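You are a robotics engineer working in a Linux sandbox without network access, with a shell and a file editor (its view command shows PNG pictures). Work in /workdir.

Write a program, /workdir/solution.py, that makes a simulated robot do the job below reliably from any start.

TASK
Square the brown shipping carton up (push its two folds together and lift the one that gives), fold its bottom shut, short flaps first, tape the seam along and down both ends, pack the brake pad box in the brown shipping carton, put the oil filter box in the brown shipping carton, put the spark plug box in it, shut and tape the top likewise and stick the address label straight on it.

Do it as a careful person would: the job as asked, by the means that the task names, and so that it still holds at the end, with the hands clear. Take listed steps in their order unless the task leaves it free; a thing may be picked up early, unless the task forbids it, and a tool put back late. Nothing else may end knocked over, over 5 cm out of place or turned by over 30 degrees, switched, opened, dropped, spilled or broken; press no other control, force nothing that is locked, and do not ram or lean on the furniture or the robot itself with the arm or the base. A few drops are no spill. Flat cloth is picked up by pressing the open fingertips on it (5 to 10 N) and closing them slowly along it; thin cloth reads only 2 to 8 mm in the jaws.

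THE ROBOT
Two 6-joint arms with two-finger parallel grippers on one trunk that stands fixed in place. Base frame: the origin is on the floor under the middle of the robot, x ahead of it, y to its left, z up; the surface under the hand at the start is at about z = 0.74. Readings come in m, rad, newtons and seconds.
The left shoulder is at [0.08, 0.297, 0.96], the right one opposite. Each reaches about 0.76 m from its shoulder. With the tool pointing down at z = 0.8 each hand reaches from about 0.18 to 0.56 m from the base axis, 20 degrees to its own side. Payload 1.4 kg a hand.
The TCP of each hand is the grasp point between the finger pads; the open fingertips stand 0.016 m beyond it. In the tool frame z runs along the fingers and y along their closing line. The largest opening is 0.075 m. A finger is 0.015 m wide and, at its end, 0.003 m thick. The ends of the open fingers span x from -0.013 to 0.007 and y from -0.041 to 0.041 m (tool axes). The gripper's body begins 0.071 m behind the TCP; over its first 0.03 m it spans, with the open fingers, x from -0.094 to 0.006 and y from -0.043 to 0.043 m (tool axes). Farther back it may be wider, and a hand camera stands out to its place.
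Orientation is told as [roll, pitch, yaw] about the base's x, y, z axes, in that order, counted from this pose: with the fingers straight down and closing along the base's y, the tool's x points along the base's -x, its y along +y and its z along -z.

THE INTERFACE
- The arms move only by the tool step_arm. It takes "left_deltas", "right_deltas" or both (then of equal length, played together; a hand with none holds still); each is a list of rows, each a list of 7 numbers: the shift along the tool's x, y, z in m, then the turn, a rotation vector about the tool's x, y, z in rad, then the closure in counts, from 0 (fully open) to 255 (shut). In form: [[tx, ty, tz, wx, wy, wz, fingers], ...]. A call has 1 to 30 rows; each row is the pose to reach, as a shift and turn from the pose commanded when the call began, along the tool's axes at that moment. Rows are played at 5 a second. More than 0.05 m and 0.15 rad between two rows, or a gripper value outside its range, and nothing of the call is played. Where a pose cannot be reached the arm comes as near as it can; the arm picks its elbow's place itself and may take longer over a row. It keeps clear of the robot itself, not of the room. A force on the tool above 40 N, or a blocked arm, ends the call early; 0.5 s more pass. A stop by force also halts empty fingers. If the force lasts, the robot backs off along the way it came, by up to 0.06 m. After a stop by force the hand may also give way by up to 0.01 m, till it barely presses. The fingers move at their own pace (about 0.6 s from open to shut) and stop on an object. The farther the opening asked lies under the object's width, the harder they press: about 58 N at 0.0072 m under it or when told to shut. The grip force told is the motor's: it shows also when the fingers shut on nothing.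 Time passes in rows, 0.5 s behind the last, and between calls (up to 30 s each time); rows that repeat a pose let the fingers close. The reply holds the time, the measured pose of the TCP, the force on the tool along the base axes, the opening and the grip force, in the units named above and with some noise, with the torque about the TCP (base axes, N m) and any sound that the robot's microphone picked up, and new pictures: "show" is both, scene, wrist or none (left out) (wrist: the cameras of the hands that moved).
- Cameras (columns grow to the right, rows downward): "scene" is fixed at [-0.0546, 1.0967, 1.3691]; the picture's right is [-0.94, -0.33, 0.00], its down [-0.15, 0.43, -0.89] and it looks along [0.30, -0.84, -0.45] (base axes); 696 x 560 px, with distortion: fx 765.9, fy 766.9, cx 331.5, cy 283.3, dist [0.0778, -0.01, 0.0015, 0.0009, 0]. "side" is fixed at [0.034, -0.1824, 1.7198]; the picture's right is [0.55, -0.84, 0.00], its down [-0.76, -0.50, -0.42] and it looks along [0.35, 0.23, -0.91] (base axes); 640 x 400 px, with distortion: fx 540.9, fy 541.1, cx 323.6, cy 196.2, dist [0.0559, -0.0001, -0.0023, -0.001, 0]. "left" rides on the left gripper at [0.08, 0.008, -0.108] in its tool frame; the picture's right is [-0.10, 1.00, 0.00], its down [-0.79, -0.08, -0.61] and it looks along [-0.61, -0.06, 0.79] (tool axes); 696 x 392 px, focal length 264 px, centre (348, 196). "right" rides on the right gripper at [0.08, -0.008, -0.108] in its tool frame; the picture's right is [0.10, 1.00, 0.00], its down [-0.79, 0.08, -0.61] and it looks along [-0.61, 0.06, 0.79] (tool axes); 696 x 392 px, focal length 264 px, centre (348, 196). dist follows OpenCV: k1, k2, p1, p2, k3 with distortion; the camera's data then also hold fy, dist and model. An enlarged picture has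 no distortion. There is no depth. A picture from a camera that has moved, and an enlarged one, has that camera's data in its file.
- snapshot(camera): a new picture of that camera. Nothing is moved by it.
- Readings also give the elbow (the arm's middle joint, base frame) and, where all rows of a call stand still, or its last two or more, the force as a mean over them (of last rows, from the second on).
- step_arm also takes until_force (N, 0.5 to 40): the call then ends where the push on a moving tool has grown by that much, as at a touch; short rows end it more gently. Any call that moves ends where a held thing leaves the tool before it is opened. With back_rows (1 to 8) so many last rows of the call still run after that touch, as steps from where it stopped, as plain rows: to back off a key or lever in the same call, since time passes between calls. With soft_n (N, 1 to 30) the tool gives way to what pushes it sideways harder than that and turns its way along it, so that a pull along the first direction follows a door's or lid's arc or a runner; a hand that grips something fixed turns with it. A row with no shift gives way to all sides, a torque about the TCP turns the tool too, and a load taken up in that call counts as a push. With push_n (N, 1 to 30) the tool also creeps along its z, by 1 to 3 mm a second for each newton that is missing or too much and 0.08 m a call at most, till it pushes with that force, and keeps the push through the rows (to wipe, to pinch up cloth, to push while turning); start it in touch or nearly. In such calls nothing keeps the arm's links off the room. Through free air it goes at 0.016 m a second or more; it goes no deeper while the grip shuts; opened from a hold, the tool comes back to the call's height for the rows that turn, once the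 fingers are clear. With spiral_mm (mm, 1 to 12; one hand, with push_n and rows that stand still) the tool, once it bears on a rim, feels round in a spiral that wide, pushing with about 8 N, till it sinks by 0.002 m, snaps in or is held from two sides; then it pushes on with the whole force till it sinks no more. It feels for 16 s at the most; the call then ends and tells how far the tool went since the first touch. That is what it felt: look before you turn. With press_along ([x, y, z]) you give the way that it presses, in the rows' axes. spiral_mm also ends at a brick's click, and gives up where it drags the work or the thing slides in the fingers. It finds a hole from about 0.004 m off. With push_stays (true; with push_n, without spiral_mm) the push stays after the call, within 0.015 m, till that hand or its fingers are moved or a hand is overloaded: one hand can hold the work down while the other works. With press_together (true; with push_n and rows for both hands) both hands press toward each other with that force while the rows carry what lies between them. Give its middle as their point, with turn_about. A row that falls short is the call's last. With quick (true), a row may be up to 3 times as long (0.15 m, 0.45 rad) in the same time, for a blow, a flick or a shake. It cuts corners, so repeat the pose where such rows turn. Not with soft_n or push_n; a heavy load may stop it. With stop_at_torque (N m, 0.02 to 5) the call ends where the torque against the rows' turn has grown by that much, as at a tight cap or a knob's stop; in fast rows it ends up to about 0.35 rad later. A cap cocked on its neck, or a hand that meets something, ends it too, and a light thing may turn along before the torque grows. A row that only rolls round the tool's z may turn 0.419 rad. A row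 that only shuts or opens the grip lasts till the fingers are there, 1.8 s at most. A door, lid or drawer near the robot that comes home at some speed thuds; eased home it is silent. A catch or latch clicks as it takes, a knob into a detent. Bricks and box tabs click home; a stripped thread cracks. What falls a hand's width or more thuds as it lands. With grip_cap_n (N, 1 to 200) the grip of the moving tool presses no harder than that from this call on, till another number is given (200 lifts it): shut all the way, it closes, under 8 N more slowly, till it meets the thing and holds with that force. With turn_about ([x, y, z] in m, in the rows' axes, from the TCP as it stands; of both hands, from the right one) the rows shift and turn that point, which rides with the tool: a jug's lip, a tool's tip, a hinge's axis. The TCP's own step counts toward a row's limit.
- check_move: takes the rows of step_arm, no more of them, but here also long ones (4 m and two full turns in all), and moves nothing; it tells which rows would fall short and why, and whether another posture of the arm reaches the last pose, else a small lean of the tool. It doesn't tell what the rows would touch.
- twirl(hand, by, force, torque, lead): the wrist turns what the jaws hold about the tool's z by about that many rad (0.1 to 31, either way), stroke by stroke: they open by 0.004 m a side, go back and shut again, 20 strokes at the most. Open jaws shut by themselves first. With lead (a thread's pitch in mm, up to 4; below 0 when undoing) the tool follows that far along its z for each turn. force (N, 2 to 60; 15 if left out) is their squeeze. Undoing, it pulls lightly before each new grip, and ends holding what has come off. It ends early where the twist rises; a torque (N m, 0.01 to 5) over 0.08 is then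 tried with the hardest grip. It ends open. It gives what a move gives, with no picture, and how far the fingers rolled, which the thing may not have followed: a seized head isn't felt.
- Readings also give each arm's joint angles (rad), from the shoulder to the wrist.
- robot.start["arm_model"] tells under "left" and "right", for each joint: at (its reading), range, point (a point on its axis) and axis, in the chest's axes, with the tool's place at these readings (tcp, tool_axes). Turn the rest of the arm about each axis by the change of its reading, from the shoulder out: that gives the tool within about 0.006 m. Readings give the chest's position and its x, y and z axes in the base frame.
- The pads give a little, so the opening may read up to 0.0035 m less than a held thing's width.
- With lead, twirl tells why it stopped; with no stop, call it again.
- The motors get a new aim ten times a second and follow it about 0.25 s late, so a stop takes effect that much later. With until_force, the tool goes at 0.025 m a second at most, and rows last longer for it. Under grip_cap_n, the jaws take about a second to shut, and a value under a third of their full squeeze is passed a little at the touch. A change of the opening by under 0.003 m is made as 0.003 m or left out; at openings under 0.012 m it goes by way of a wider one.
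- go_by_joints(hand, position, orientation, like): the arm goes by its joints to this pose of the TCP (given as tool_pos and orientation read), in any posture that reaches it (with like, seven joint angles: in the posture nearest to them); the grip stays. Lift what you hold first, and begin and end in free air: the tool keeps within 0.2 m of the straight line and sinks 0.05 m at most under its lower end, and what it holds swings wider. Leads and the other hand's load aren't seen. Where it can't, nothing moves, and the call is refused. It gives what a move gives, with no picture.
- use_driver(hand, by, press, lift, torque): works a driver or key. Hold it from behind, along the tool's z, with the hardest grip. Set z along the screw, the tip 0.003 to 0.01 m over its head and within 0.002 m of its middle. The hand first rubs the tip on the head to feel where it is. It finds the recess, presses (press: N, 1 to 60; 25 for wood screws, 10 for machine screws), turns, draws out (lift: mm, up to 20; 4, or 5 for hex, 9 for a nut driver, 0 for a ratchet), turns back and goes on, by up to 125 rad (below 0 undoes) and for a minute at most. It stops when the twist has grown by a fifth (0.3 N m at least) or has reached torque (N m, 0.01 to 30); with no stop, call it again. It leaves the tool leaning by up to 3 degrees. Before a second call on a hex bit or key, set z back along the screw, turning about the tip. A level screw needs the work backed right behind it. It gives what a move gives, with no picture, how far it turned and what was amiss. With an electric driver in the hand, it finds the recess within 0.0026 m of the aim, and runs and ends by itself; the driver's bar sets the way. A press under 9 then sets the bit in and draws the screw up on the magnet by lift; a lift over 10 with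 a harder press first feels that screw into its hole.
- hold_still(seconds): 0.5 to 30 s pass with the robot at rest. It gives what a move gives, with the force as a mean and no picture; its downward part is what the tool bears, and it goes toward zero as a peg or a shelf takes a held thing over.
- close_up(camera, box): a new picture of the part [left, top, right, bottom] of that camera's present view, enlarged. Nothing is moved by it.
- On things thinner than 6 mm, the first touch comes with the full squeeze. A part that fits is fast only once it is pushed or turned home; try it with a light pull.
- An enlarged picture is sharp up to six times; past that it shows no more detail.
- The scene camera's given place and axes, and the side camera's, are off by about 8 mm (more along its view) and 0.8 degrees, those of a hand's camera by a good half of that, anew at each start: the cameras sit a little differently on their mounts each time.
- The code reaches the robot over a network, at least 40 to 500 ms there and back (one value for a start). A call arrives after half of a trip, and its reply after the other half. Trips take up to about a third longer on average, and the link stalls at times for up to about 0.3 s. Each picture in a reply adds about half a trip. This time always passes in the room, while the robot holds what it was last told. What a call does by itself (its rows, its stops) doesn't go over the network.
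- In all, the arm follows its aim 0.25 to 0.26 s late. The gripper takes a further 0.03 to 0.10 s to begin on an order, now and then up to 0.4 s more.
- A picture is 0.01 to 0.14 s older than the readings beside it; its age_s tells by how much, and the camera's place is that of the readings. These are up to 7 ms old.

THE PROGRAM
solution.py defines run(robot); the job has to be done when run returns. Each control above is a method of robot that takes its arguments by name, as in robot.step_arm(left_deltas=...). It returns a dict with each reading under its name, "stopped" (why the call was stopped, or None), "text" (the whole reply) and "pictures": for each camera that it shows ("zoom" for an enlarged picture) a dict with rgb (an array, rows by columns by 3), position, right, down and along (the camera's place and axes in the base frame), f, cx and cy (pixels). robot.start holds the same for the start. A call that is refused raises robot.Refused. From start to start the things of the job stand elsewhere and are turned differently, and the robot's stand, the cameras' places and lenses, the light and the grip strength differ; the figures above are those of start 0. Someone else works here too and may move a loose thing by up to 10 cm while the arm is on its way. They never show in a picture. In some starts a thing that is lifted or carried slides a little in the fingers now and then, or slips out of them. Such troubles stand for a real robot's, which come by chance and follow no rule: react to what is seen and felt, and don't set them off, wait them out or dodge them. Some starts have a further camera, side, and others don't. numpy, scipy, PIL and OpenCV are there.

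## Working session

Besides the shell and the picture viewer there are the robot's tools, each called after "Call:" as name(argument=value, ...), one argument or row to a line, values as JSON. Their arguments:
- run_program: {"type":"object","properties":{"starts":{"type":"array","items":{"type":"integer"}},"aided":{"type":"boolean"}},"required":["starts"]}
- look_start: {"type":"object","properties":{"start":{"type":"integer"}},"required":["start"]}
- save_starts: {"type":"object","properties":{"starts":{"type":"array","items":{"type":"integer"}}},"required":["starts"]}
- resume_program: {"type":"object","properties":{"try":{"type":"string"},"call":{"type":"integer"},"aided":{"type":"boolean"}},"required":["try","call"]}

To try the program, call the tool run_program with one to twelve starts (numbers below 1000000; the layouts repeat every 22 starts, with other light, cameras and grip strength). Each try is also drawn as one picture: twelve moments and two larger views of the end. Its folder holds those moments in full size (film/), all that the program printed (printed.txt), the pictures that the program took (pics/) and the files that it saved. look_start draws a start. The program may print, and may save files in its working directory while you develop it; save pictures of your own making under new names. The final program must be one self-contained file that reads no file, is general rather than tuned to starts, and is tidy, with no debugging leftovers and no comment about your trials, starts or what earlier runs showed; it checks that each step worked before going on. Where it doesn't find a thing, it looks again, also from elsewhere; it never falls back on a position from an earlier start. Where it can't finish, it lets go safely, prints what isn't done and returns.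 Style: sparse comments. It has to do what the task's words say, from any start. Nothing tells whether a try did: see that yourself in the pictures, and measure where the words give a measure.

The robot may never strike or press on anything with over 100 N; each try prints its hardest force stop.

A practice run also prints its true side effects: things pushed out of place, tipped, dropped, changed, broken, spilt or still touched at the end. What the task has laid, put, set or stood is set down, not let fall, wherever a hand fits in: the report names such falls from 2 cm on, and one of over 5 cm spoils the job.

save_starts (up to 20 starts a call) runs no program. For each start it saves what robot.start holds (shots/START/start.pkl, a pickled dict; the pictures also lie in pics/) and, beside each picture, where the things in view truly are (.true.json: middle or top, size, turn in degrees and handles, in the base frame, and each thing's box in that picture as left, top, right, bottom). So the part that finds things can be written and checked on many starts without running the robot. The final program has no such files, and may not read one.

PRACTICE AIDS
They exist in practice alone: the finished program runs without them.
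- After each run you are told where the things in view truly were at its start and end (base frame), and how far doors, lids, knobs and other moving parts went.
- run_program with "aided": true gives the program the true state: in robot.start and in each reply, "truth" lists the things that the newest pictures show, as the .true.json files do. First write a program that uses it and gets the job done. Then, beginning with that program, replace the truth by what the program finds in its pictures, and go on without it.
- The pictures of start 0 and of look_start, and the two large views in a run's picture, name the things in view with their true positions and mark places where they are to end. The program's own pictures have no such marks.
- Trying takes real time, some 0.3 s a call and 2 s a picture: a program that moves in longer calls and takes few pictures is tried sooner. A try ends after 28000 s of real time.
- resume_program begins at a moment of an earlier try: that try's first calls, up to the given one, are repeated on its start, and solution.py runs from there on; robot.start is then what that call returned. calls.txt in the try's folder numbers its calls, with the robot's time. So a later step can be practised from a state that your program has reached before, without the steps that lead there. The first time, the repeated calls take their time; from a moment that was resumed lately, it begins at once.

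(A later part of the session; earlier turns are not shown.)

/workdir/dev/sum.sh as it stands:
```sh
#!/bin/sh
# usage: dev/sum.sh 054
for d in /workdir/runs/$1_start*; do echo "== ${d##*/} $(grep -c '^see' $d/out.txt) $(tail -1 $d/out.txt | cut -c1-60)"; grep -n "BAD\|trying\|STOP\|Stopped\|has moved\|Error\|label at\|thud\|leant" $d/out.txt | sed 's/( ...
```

Call:
run_program(
  starts=[2,14,16,5,20,6],
  aided=true,
)

```text
start 2: the program ran to its end; ended at 1203 s after 886 calls; force stops 0; side effects: none; picture: runs/055_start2/film.png
truly, at the start (base frame, m): brown shipping carton middle [0.502, 0.044, 0.742], turned -92.0 degrees; brake pad box middle [0.478, 0.267, 0.754], turned 5.0 degrees; brown shipping carton inside top [0.457, 0.046, 0.818], turned -92.0 degrees; oil filter box middle [0.681, 0.178, 0.761], turned -159.0 degrees; spark plug box middle [0.401, 0.404, 0.752], turned -125.0 degrees; address label middle [0.585, -0.314, 0.815], turned -92.0 degrees; brown shipping carton left bottom flap middle [0.418, 0.077, 0.748], turned to 0.0 degrees (shut 90.0, open 0.0); brown shipping carton front bottom flap middle [0.413, 0.047, 0.742], turned to 0.0 degrees (shut 90.0, open 0.0); brown shipping carton back bottom flap middle [0.408, -0.103, 0.751], turned to 0.0 degrees (shut 90.0, open 0.0); brown shipping carton left wall middle [0.503, 0.074, 0.748], turned to 2.0 degrees (shut 90.0, open 0.0); brown shipping carton right bottom flap middle [0.411, -0.133, 0.744], turned to -0.0 degrees (shut 90.0, open 0.0); brown shipping carton back wall middle [0.497, -0.106, 0.751], turned to 178.0 degrees (shut 90.0, open 0.0); brown shipping carton left top flap middle [0.587, 0.071, 0.748], turned to 0.0 degrees (shut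 90.0, open 0.0); brown shipping carton front top flap middle [0.59, 0.041, 0.742], turned to 0.0 degrees (shut 90.0, open 0.0); brown shipping carton back top flap middle [0.585, -0.109, 0.751], turned to 0.0 degrees (shut 90.0, open 0.0)
truly, at the end (base frame, m): brown shipping carton middle [0.498, 0.022, 0.792], turned -91.0 degrees; address label middle [0.398, 0.027, 0.846], turned -1.0 degrees; red tape gun middle [0.517, -0.438, 0.769], turned -2.0 degrees; brown shipping carton left wall middle [0.423, 0.127, 0.792], turned to 87.7 degrees (shut 90.0, open 0.0); brown shipping carton left top flap middle [0.424, 0.089, 0.839], turned to 90.0 degrees (shut 90.0, open 0.0); brown shipping carton back top flap middle [0.383, 0.018, 0.843], turned to 90.3 degrees (shut 90.0, open 0.0); label feeder middle [0.611, -0.315, 0.777], turned -92.0 degrees; brown shipping carton right wall middle [0.42, -0.087, 0.792], turned to 87.7 degrees (shut 90.0, open 0.0); brown shipping carton back wall middle [0.344, 0.019, 0.792], turned to 92.3 degrees (shut 90.0, open 0.0); brown shipping carton right top flap middle [0.419, -0.048, 0.839], turned to 90.0 degrees (shut 90.0, open 0.0); brown shipping carton front top flap middle [0.46, 0.023, 0.843], turned to 90.2 degrees (shut 90.0, open 0.0); brown shipping carton back bottom flap middle [0.383, 0.018, 0.742], turned to 90.0 degrees (shut 90.0, open 0.0)
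truly, parts that move: brown shipping carton left bottom flap turns from 90 (shut) to 0 (open) degrees: 0 at the start, 0 to 153.8 on the way, 89.8 at the end; brown shipping carton front bottom flap turns from 90 (shut) to 0 (open) degrees: 0 at the start, 0 to 90.3 on the way, 90 at the end; brown shipping carton back bottom flap turns from 90 (shut) to 0 (open) degrees: 0 at the start, -0.5 to 90.3 on the way, 90 at the end; brown shipping carton left wall turns from 90 (shut) to 0 (open) degrees: 2 at the start, 2 to 135 on the way, 87.7 at the end; brown shipping carton right bottom flap turns from 90 (shut) to 0 (open) degrees: -0 at the start, -0 to 149 on the way, 89.7 at the end; brown shipping carton back wall turns from 90 (shut) to 0 (open) degrees: 178 at the start, 45 to 178 on the way, 92.3 at the end; brown shipping carton left top flap turns from 90 (shut) to 0 (open) degrees: 0 at the start, -45.3 to 146.3 on the way, 90 at the end; brown shipping carton front top flap turns from 90 (shut) to 0 (open) degrees: 0 at the start, -8.8 to 90.3 on the way, 90.2 at the end
[('33_stick', 886)] The carton is packed, taped and labelled.

start 14: the program ran to its end; ended at 816 s after 584 calls; force stops 0; side effects: none; picture: runs/055_start14/film.png
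truly, at the start (base frame, m): brown shipping carton middle [0.303, -0.039, 0.742], turned -87.0 degrees; brake pad box middle [0.304, 0.163, 0.754], turned 123.0 degrees; brown shipping carton inside top [0.259, -0.041, 0.818], turned -87.0 degrees; oil filter box middle [0.45, 0.183, 0.761], turned -128.0 degrees; spark plug box middle [0.322, 0.319, 0.752], turned -81.0 degrees; address label middle [0.386, -0.36, 0.815], turned -107.0 degrees; brown shipping carton back wall middle [0.311, -0.188, 0.751], turned to 178.0 degrees (shut 90.0, open 0.0); brown shipping carton back bottom flap middle [0.222, -0.193, 0.751], turned to 0.0 degrees (shut 90.0, open 0.0); brown shipping carton back top flap middle [0.4, -0.184, 0.751], turned to 0.0 degrees (shut 90.0, open 0.0); brown shipping carton left wall middle [0.302, -0.009, 0.748], turned to 2.0 degrees (shut 90.0, open 0.0); brown shipping carton front bottom flap middle [0.215, -0.043, 0.742], turned to 0.0 degrees (shut 90.0, open 0.0); brown shipping carton front top flap middle [0.392, -0.034, 0.742], turned to 0.0 degrees (shut 90.0, open 0.0); brown shipping carton left bottom flap middle [0.217, -0.013, 0.748], turned to 0.0 degrees (shut 90.0, open 0.0); brown shipping carton left top flap middle [0.387, -0.004, 0.748], turned to 0.0 degrees (shut 90.0, open 0.0); label feeder middle [0.411, -0.368, 0.777], turned -107.0 degrees; leaflet middle [0.656, -0.208, 0.873], turned -94.0 degrees
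truly, at the end (base frame, m): brown shipping carton middle [0.382, -0.158, 0.866], turned -52.0 degrees; brake pad box middle [0.406, 0.364, 0.754], turned 90.0 degrees; brown shipping carton inside top [0.443, -0.111, 0.911], turned -52.0 degrees; oil filter box middle [0.252, 0.428, 0.761], turned 120.0 degrees; spark plug box middle [0.497, 0.368, 0.752], turned -90.0 degrees; address label middle [0.386, -0.36, 0.815], turned -106.0 degrees; label feeder middle [0.411, -0.368, 0.777], turned -106.0 degrees; red tape gun middle [0.407, -0.533, 0.769], turned -5.0 degrees; brown shipping carton front bottom flap middle [0.412, -0.135, 0.917], turned to 90.3 degrees (shut 90.0, open 0.0); brown shipping carton right bottom flap middle [0.488, -0.167, 0.913], turned to 90.0 degrees (shut 90.0, open 0.0); brown shipping carton right wall middle [0.51, -0.198, 0.866], turned to 87.4 degrees (shut 90.0, open 0.0); brown shipping carton front top flap middle [0.382, -0.158, 0.778], turned to 0.2 degrees (shut 90.0, open 0.0); brown shipping carton back bottom flap middle [0.478, -0.093, 0.917], turned to 90.3 degrees (shut 90.0, open 0.0); brown shipping carton right top flap middle [0.51, -0.198, 0.782], turned to 0.5 degrees (shut 90.0, open 0.0); brown shipping carton left bottom flap middle [0.402, -0.06, 0.913], turned to 90.1 degrees (shut 90.0, open 0.0); brown shipping carton left wall middle [0.38, -0.029, 0.866], turned to 87.4 degrees (shut 90.0, open 0.0)
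truly, parts that move: brown shipping carton back wall turns from 90 (shut) to 0 (open) degrees: 178 at the start, 45 to 178 on the way, 92.6 at the end; brown shipping carton back bottom flap turns from 90 (shut) to 0 (open) degrees: 0 at the start, 0 to 90.3 on the way, 90.3 at the end; brown shipping carton back top flap turns from 90 (shut) to 0 (open) degrees: 0 at the start, -0.3 to 3.1 on the way, 2 at the end; brown shipping carton left wall turns from 90 (shut) to 0 (open) degrees: 2 at the start, 2 to 135 on the way, 87.4 at the end; brown shipping carton front bottom flap turns from 90 (shut) to 0 (open) degrees: 0 at the start, 0 to 90.3 on the way, 90.3 at the end; brown shipping carton front top flap turns from 90 (shut) to 0 (open) degrees: 0 at the start, -1 to 3 on the way, 0.2 at the end; brown shipping carton left bottom flap turns from 90 (shut) to 0 (open) degrees: 0 at the start, 0 to 153.5 on the way, 90.1 at the end; brown shipping carton left top flap turns from 90 (shut) to 0 (open) degrees: 0 at the start, 0 to 0 on the way, 0 at the end
[('15_move', 583)] MARK 15_move 583 t 807.7

start 16: the program ran to its end; ended at 1228 s after 953 calls; force stops 0; side effects: none; picture: runs/055_start16/film.png
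truly, at the start (base frame, m): brown shipping carton middle [0.418, 0.034, 0.742], turned -76.0 degrees; brake pad box middle [0.39, 0.229, 0.754], turned 144.0 degrees; brown shipping carton inside top [0.375, 0.023, 0.818], turned -76.0 degrees; oil filter box middle [0.636, -0.092, 0.761], turned 138.0 degrees; spark plug box middle [0.594, 0.152, 0.752], turned -113.0 degrees; address label middle [0.505, -0.283, 0.815], turned -91.0 degrees; brown shipping carton back bottom flap middle [0.369, -0.133, 0.751], turned to 0.0 degrees (shut 90.0, open 0.0); brown shipping carton left bottom flap middle [0.328, 0.043, 0.748], turned to 0.0 degrees (shut 90.0, open 0.0); brown shipping carton left wall middle [0.41, 0.063, 0.748], turned to 2.0 degrees (shut 90.0, open 0.0); brown shipping carton front bottom flap middle [0.332, 0.012, 0.742], turned to 0.0 degrees (shut 90.0, open 0.0); brown shipping carton back wall middle [0.455, -0.111, 0.751], turned to 178.0 degrees (shut 90.0, open 0.0); brown shipping carton left top flap middle [0.493, 0.084, 0.748], turned to 0.0 degrees (shut 90.0, open 0.0); brown shipping carton front top flap middle [0.504, 0.056, 0.742], turned to 0.0 degrees (shut 90.0, open 0.0); brown shipping carton back top flap middle [0.541, -0.089, 0.751], turned to 0.0 degrees (shut 90.0, open 0.0); label feeder middle [0.531, -0.283, 0.777], turned -91.0 degrees
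truly, at the end (base frame, m): brown shipping carton middle [0.477, 0.017, 0.792], turned -93.0 degrees; address label middle [0.373, 0.023, 0.845], turned -2.0 degrees; brown shipping carton left wall middle [0.405, 0.125, 0.792], turned to 87.9 degrees (shut 90.0, open 0.0); brown shipping carton left top flap middle [0.404, 0.087, 0.839], turned to 90.0 degrees (shut 90.0, open 0.0); label feeder middle [0.531, -0.283, 0.777], turned -91.0 degrees; brown shipping carton back top flap middle [0.361, 0.017, 0.843], turned to 90.3 degrees (shut 90.0, open 0.0); red tape gun middle [0.571, -0.469, 0.769], turned -15.0 degrees; brown shipping carton right wall middle [0.395, -0.089, 0.792], turned to 87.9 degrees (shut 90.0, open 0.0); brown shipping carton back wall middle [0.323, 0.019, 0.792], turned to 92.1 degrees (shut 90.0, open 0.0); brown shipping carton front top flap middle [0.439, 0.019, 0.843], turned to 90.2 degrees (shut 90.0, open 0.0); brown shipping carton right top flap middle [0.396, -0.05, 0.839], turned to 90.0 degrees (shut 90.0, open 0.0)
truly, parts that move: brown shipping carton back bottom flap turns from 90 (shut) to 0 (open) degrees: 0 at the start, 0 to 90.3 on the way, 90 at the end; brown shipping carton left bottom flap turns from 90 (shut) to 0 (open) degrees: 0 at the start, 0 to 152.2 on the way, 89.7 at the end; brown shipping carton left wall turns from 90 (shut) to 0 (open) degrees: 2 at the start, 2 to 135 on the way, 87.9 at the end; brown shipping carton front bottom flap turns from 90 (shut) to 0 (open) degrees: 0 at the start, 0 to 90.3 on the way, 90 at the end; brown shipping carton back wall turns from 90 (shut) to 0 (open) degrees: 178 at the start, 45 to 178 on the way, 92.1 at the end; brown shipping carton left top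 flap turns from 90 (shut) to 0 (open) degrees: 0 at the start, -46 to 146.2 on the way, 90 at the end; brown shipping carton front top flap turns from 90 (shut) to 0 (open) degrees: 0 at the start, -7.1 to 90.3 on the way, 90.2 at the end; brown shipping carton back top flap turns from 90 (shut) to 0 (open) degrees: 0 at the start, -0.2 to 90.3 on the way, 90.3 at the end
[('35_stick', 953)] The carton is packed, taped and labelled.

start 5: the program ran to its end; ended at 1272 s after 874 calls; force stops 0; side effects: none; picture: runs/055_start5/film.png
truly, at the start (base frame, m): brown shipping carton middle [0.378, 0.035, 0.742], turned -83.0 degrees; brake pad box middle [0.407, 0.219, 0.754], turned 141.0 degrees; brown shipping carton inside top [0.334, 0.029, 0.818], turned -83.0 degrees; oil filter box middle [0.606, 0.286, 0.761], turned 99.0 degrees; spark plug box middle [0.267, 0.338, 0.752], turned 69.0 degrees; address label middle [0.509, -0.316, 0.815], turned -98.0 degrees; brown shipping carton back bottom flap middle [0.309, -0.125, 0.751], turned to 0.0 degrees (shut 90.0, open 0.0); brown shipping carton front bottom flap middle [0.29, 0.023, 0.742], turned to 0.0 degrees (shut 90.0, open 0.0); brown shipping carton left bottom flap middle [0.29, 0.054, 0.748], turned to 0.0 degrees (shut 90.0, open 0.0); brown shipping carton left wall middle [0.374, 0.065, 0.748], turned to 2.0 degrees (shut 90.0, open 0.0); brown shipping carton back wall middle [0.397, -0.114, 0.751], turned to 178.0 degrees (shut 90.0, open 0.0); brown shipping carton left top flap middle [0.458, 0.076, 0.748], turned to 0.0 degrees (shut 90.0, open 0.0); brown shipping carton front top flap middle [0.466, 0.046, 0.742], turned to 0.0 degrees (shut 90.0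, open 0.0); brown shipping carton back top flap middle [0.485, -0.102, 0.751], turned to 0.0 degrees (shut 90.0, open 0.0); leaflet middle [0.653, -0.007, 0.873], turned -87.0 degrees; label feeder middle [0.534, -0.319, 0.777], turned -98.0 degrees
truly, at the end (base frame, m): brown shipping carton middle [0.468, 0.018, 0.792], turned -92.0 degrees; address label middle [0.366, 0.022, 0.845], turned -2.0 degrees; red tape gun middle [0.416, -0.489, 0.769], turned -3.0 degrees; brown shipping carton left wall middle [0.395, 0.125, 0.792], turned to 87.5 degrees (shut 90.0, open 0.0); brown shipping carton left top flap middle [0.395, 0.087, 0.839], turned to 89.9 degrees (shut 90.0, open 0.0); label feeder middle [0.534, -0.319, 0.777], turned -98.0 degrees; brown shipping carton back top flap middle [0.352, 0.016, 0.843], turned to 90.2 degrees (shut 90.0, open 0.0); brown shipping carton right wall middle [0.387, -0.089, 0.792], turned to 87.5 degrees (shut 90.0, open 0.0); brown shipping carton right top flap middle [0.387, -0.051, 0.839], turned to 89.9 degrees (shut 90.0, open 0.0); brown shipping carton front top flap middle [0.43, 0.02, 0.843], turned to 90.2 degrees (shut 90.0, open 0.0); brown shipping carton back wall middle [0.314, 0.018, 0.792], turned to 92.5 degrees (shut 90.0, open 0.0)
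truly, parts that move: brown shipping carton back bottom flap turns from 90 (shut) to 0 (open) degrees: 0 at the start, 0 to 90.3 on the way, 90 at the end; brown shipping carton front bottom flap turns from 90 (shut) to 0 (open) degrees: 0 at the start, 0 to 90.3 on the way, 90 at the end; brown shipping carton left bottom flap turns from 90 (shut) to 0 (open) degrees: 0 at the start, 0 to 150.5 on the way, 89.8 at the end; brown shipping carton left wall turns from 90 (shut) to 0 (open) degrees: 2 at the start, 2 to 135 on the way, 87.5 at the end; brown shipping carton back wall turns from 90 (shut) to 0 (open) degrees: 178 at the start, 45 to 178 on the way, 92.5 at the end; brown shipping carton left top flap turns from 90 (shut) to 0 (open) degrees: 0 at the start, -48.3 to 146.2 on the way, 89.9 at the end; brown shipping carton front top flap turns from 90 (shut) to 0 (open) degrees: 0 at the start, -7.6 to 90.3 on the way, 90.2 at the end; brown shipping carton back top flap turns from 90 (shut) to 0 (open) degrees: 0 at the start, 0 to 90.3 on the way, 90.2 at the end
[('32_stick', 874)] The carton is packed, taped and labelled.

start 20: the program ran to its end; ended at 799 s after 457 calls; force stops 0; side effects: none; picture: runs/055_start20/film.png
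truly, at the start (base frame, m): brown shipping carton middle [0.48, -0.097, 0.742], turned -83.0 degrees; brake pad box middle [0.482, 0.136, 0.754], turned 116.0 degrees; brown shipping carton inside top [0.435, -0.103, 0.818], turned -83.0 degrees; oil filter box middle [0.631, 0.068, 0.761], turned 145.0 degrees; spark plug box middle [0.365, 0.106, 0.752], turned 106.0 degrees; address label middle [0.56, -0.412, 0.815], turned -81.0 degrees; brown shipping carton back bottom flap middle [0.409, -0.257, 0.751], turned to 0.0 degrees (shut 90.0, open 0.0); brown shipping carton front bottom flap middle [0.391, -0.108, 0.742], turned to 0.0 degrees (shut 90.0, open 0.0); brown shipping carton left bottom flap middle [0.392, -0.078, 0.748], turned to 0.0 degrees (shut 90.0, open 0.0); brown shipping carton right bottom flap middle [0.416, -0.286, 0.744], turned to -0.0 degrees (shut 90.0, open 0.0); brown shipping carton back wall middle [0.497, -0.246, 0.751], turned to 178.0 degrees (shut 90.0, open 0.0); brown shipping carton left wall middle [0.476, -0.068, 0.748], turned to 2.0 degrees (shut 90.0, open 0.0); brown shipping carton right wall middle [0.501, -0.276, 0.744], turned to 2.0 degrees (shut 90.0, open 0.0); brown shipping carton back top flap middle [0.585, -0.236, 0.751], turned to 0.0 degrees (shut 90.0, open 0.0); brown shipping carton front top flap middle [0.568, -0.087, 0.742], turned to 0.0 degrees (shut 90.0, open 0.0); brown shipping carton left top flap middle [0.56, -0.058, 0.748], turned to 0.0 degrees (shut 90.0, open 0.0)
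truly, at the end (base frame, m): brown shipping carton middle [0.404, -0.111, 0.866], turned -33.0 degrees; brake pad box middle [0.373, 0.367, 0.754], turned 89.0 degrees; brown shipping carton inside top [0.446, -0.047, 0.911], turned -33.0 degrees; oil filter box middle [0.469, 0.38, 0.761], turned -90.0 degrees; spark plug box middle [0.497, 0.28, 0.752], turned 150.0 degrees; address label middle [0.56, -0.412, 0.815], turned -81.0 degrees; brown shipping carton front bottom flap middle [0.408, -0.104, 0.954], turned to 12.9 degrees (shut 90.0, open 0.0); label feeder middle [0.586, -0.408, 0.777], turned -81.0 degrees; brown shipping carton front top flap middle [0.404, -0.111, 0.778], turned to 0.2 degrees (shut 90.0, open 0.0); brown shipping carton left wall middle [0.359, 0.01, 0.866], turned to 87.4 degrees (shut 90.0, open 0.0); brown shipping carton right bottom flap middle [0.507, -0.085, 0.914], turned to 89.5 degrees (shut 90.0, open 0.0); red tape gun middle [0.541, -0.561, 0.769], turned -3.0 degrees; brown shipping carton left bottom flap middle [0.39, -0.012, 0.912], turned to 91.8 degrees (shut 90.0, open 0.0); brown shipping carton right wall middle [0.538, -0.107, 0.866], turned to 87.4 degrees (shut 90.0, open 0.0); brown shipping carton back bottom flap middle [0.477, -0.011, 0.941], turned to 51.9 degrees (shut 90.0, open 0.0); brown shipping carton left top flap middle [0.359, 0.01, 0.782], turned to -0.0 degrees (shut 90.0, open 0.0)
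truly, parts that move: brown shipping carton back bottom flap turns from 90 (shut) to 0 (open) degrees: 0 at the start, 0 to 90.3 on the way, 51.9 at the end; brown shipping carton front bottom flap turns from 90 (shut) to 0 (open) degrees: 0 at the start, 0 to 27 on the way, 12.9 at the end; brown shipping carton left bottom flap turns from 90 (shut) to 0 (open) degrees: 0 at the start, 0 to 154.7 on the way, 91.8 at the end; brown shipping carton right bottom flap turns from 90 (shut) to 0 (open) degrees: -0 at the start, -0 to 151 on the way, 89.5 at the end; brown shipping carton back wall turns from 90 (shut) to 0 (open) degrees: 178 at the start, 45 to 178 on the way, 92.6 at the end; brown shipping carton left wall turns from 90 (shut) to 0 (open) degrees: 2 at the start, 2 to 135 on the way, 87.4 at the end; brown shipping carton right wall turns from 90 (shut) to 0 (open) degrees: 2 at the start, 2 to 135 on the way, 87.4 at the end; brown shipping carton back top flap turns from 90 (shut) to 0 (open) degrees: 0 at the start, -1.3 to 5.7 on the way, 0.6 at the end
[('13_move', 456)] MARK 13_move 456 t 786.3

start 6: the program ran to its end; ended at 396 s after 324 calls; force stops 0; side effects: none; picture: runs/055_start6/film.png
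truly, at the start (base frame, m): brown shipping carton middle [0.489, -0.065, 0.742], turned -60.0 degrees; brake pad box middle [0.539, 0.133, 0.754], turned -6.0 degrees; brown shipping carton inside top [0.451, -0.088, 0.818], turned -60.0 degrees; oil filter box middle [0.556, 0.274, 0.761], turned 97.0 degrees; spark plug box middle [0.425, 0.194, 0.752], turned 113.0 degrees; address label middle [0.695, -0.322, 0.815], turned -84.0 degrees; brown shipping carton front bottom flap middle [0.413, -0.11, 0.742], turned to 0.0 degrees (shut 90.0, open 0.0); brown shipping carton left bottom flap middle [0.401, -0.082, 0.748], turned to 0.0 degrees (shut 90.0, open 0.0); brown shipping carton back bottom flap middle [0.489, -0.239, 0.751], turned to 0.0 degrees (shut 90.0, open 0.0); brown shipping carton left wall middle [0.474, -0.039, 0.748], turned to 2.0 degrees (shut 90.0, open 0.0); brown shipping carton right bottom flap middle [0.507, -0.263, 0.744], turned to -0.0 degrees (shut 90.0, open 0.0); brown shipping carton back wall middle [0.565, -0.194, 0.751], turned to 178.0 degrees (shut 90.0, open 0.0); brown shipping carton left top flap middle [0.547, 0.004, 0.748], turned to 0.0 degrees (shut 90.0, open 0.0); brown shipping carton front top flap middle [0.566, -0.02, 0.742], turned to 0.0 degrees (shut 90.0, open 0.0); brown shipping carton back top flap middle [0.642, -0.149, 0.751], turned to 0.0 degrees (shut 90.0, open 0.0); label feeder middle [0.721, -0.319, 0.777], turned -84.0 degrees
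truly, at the end (base frame, m): brown shipping carton middle [0.483, -0.044, 0.742], turned -90.0 degrees; brake pad box middle [0.375, 0.368, 0.754], turned -60.0 degrees; brown shipping carton inside top [0.438, -0.044, 0.818], turned -90.0 degrees; oil filter box middle [0.467, 0.4, 0.761], turned -60.0 degrees; spark plug box middle [0.497, 0.309, 0.752], turned -150.0 degrees; address label middle [0.695, -0.322, 0.815], turned -84.0 degrees; brown shipping carton right bottom flap middle [0.398, -0.224, 0.745], turned to 0.2 degrees (shut 90.0, open 0.0); brown shipping carton back bottom flap middle [0.394, -0.194, 0.751], turned to 0.2 degrees (shut 90.0, open 0.0); brown shipping carton right wall middle [0.483, -0.224, 0.744], turned to 2.0 degrees (shut 90.0, open 0.0); brown shipping carton back wall middle [0.483, -0.194, 0.751], turned to 178.0 degrees (shut 90.0, open 0.0); brown shipping carton right top flap middle [0.568, -0.224, 0.744], turned to 0.2 degrees (shut 90.0, open 0.0); red tape gun middle [0.6, -0.505, 0.769], turned -1.0 degrees; brown shipping carton back top flap middle [0.572, -0.194, 0.751], turned to 0.0 degrees (shut 90.0, open 0.0)
truly, parts that move: brown shipping carton front bottom flap turns from 90 (shut) to 0 (open) degrees: 0 at the start, 0 to 0.3 on the way, 0.3 at the end; brown shipping carton left bottom flap turns from 90 (shut) to 0 (open) degrees: 0 at the start, 0 to 0.1 on the way, 0.1 at the end; brown shipping carton back bottom flap turns from 90 (shut) to 0 (open) degrees: 0 at the start, 0 to 0.2 on the way, 0.2 at the end; brown shipping carton left wall turns from 90 (shut) to 0 (open) degrees: 2 at the start, 2 to 2.8 on the way, 2 at the end; brown shipping carton right bottom flap turns from 90 (shut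) to 0 (open) degrees: -0 at the start, -0 to 0.2 on the way, 0.2 at the end; brown shipping carton back wall turns from 90 (shut) to 0 (open) degrees: 178 at the start, 177.2 to 178 on the way, 178 at the end; brown shipping carton left top flap turns from 90 (shut) to 0 (open) degrees: 0 at the start, 0 to 0 on the way, 0 at the end; brown shipping carton front top flap turns from 90 (shut) to 0 (open) degrees: 0 at the start, 0 to 0.1 on the way, 0.1 at the end
[('07_move', 323)] MARK 07_move 323 t 388.4
```

```bash
cd /workdir && ls src dev && wc -l src/*.py && sh dev/sum.sh 055
```

```text
dev:
b.sh
b0.sh
core0.py
core1.py
dv.py
e1.py
e10.py
e2.py
e3.py
e4.py
e5.py
e6.py
e7.py
e8.py
e9.py
ed.py
f1.py
f10.py
f2.py
f3.py
f4.py
f5.py
f6.py
f7.py
f8.py
f9.py
fake.py
g1.py
g2.py
g3.py
g4.py
g5.py
g6.py
g7.py
hooks.py
k0.py
k1.py
k2.py
k3.py
k4.py
k5.py
k6.py
kin.py
lay.py
layouts.pkl
lg.py
lib.py
mont.py
o.sh
shape.py
sn.py
sum.sh
t1.py
t2.py
t3.py
t4.py
tmp
tp.py
v1.py
v2.py
v3.py
v4.py
v5.py
v6.py
v7.py
vl.py
w1.py
w10.py
w2.py
w3.py
w4.py
w5.py
w6.py
w7.py
w8.py
w9.py
x1.py
x10.py
x11.py
x12.py
x13.py
x2.py
x3.py
x4.py
x5.py
x6.py
x7.py
x8.py
x9.py
y1.py
y2.py
y3.py
y4.py
y5.py
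y6.py

src:
a_geom.py
b_arm.py
c_motion.py
d_things.py
e_vision.py
f_models.py
g_eyes.py
h_move.py
i_fold.py
j_tape.py
k_pack.py
l_label.py
y_job.py
z_run.py
   128 src/a_geom.py
   219 src/b_arm.py
   295 src/c_motion.py
   104 src/d_things.py
   315 src/e_vision.py
    61 src/f_models.py
   235 src/g_eyes.py
   139 src/h_move.py
   190 src/i_fold.py
   163 src/j_tape.py
   106 src/k_pack.py
    83 src/l_label.py
   252 src/y_job.py
     4 src/z_run.py
  2294 total
== 055_start14 45 MARK 15_move 583 t 807.7
24:the brake pad box has moved
166:  STOP 371 stopped in row 4 (left hand): the arm was blocked (arm near the other arm); the commanded 
167:trying to tape the seam: stopped in row 4 (left hand): the arm was blocked (arm near the other arm); the commanded pose is now
171:  msg 380 the left forearm leant on something, up to 9 N
211:  msg 435 the left forearm leant on something, up to 9 N
214:  msg 436 the left forearm leant on something, up to 9 N
215:  STOP 437 stopped (left hand): the arm was blocked (arm near the other arm); the commanded pose is n
216:  msg 437 the left forearm leant on something, up to 9 N
221:trying to tape the seam: right hand out of reach, approached as far as the arm can: row 3 (row 3: the arm would meet the other
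255:  msg 501 the left forearm leant on something, up to 5 N
257:  msg 502 the left forearm leant on something, up to 6 N
266:  msg 512 the left forearm leant on something, up to 5 N
268:  msg 513 the left forearm leant on something, up to 10 N
270:  STOP 514 stopped in row 6 (left hand): the arm was blocked; the commanded pose is now the measured 
271:  msg 514 the left forearm leant on something, up to 19 N
272:trying to tape the seam: stopped in row 6 (left hand): the arm was blocked; the commanded pose is now the measured one
274:Stopped: could not tape the seam. Not done: tape the bottom, turn the carton over, pack the goods, fold the top shut, tape the
== 055_start16 82 The carton is packed, taped and labelled.
279:  STOP 669 stopped in row 4 (left hand): the arm was blocked (hand on something outside); the command
280:trying to fold a long flap: stopped in row 4 (left hand): the arm was blocked (hand on something outside); the commanded pose 
286:  STOP 686 stopped in row 3 (left hand): the arm was blocked (arm near the other arm); the commanded 
287:trying to fold a long flap: stopped in row 3 (left hand): the arm was blocked (arm near the other arm); the commanded pose is 
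293:  STOP 703 stopped in row 3 (left hand): the arm was blocked (hand on something outside); the command
294:trying to fold a long flap: stopped in row 3 (left hand): the arm was blocked (hand on something outside); the commanded pose 
394:label at [-0.0272  0.0039  0.    ] 1.033534481676894
== 055_start2 75 The carton is packed, taped and labelled.
104:  STOP 266 stopped in row 5 (left hand): the arm was blocked (hand on something outside); the command
105:trying to fold a long flap: stopped in row 5 (left hand): the arm was blocked (hand on something outside); the commanded pose 
215:trying to pack the oil filter box: the jaws missed the oil filter box
359:label at [-0.0255  0.0067  0.    ] 2.9563404285386636
== 055_start20 37 MARK 13_move 456 t 786.3
116:trying to fold a long flap: left hand out of reach, approached as far as the arm can: row 3 (row 3: the arm would meet the oth
131:trying to fold a long flap: left hand out of reach, approached as far as the arm can: row 3 (row 3: the arm would meet the oth
141:  STOP 368 stopped in row 5 (left hand): the arm was blocked (hand on something outside); the command
142:trying to fold a long flap: stopped in row 5 (left hand): the arm was blocked (hand on something outside); the commanded pose 
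145:BAD 31 #383 carton 0.51 7 -1 0 0 0 0 0 0 0 -1 0 -1 0 5s
159:  STOP 411 stopped in row 3 (left hand): the arm was blocked (hand on something outside); the command
160:trying to fold a long flap: stopped in row 3 (left hand): the arm was blocked (hand on something outside); the commanded pose 
162:Stopped: could not fold a long flap. Not done: fold the bottom shut, tape the bottom, turn the carton over, pack the goods, fo
== 055_start5 76 The carton is packed, taped and labelled.
31:BAD 8 #103 oil filter box 0.59 -6 1 1 1s
214:  STOP 506 stopped in row 1 (left hand): the held thing left the tool; the commanded pose is now the 
215:trying to pack the oil filter box: stopped in row 1 (left hand): the held thing left the tool; the commanded pose is now the m
362:label at [-0.0274  0.0032  0.    ] 0.2192888257425863
== 055_start6 29 MARK 07_move 323 t 388.4
24:the brake pad box has moved
83:Stopped: could not square the carton. Not done: square the carton, turn its bottom up, fold the bottom shut, tape the bottom, t
```

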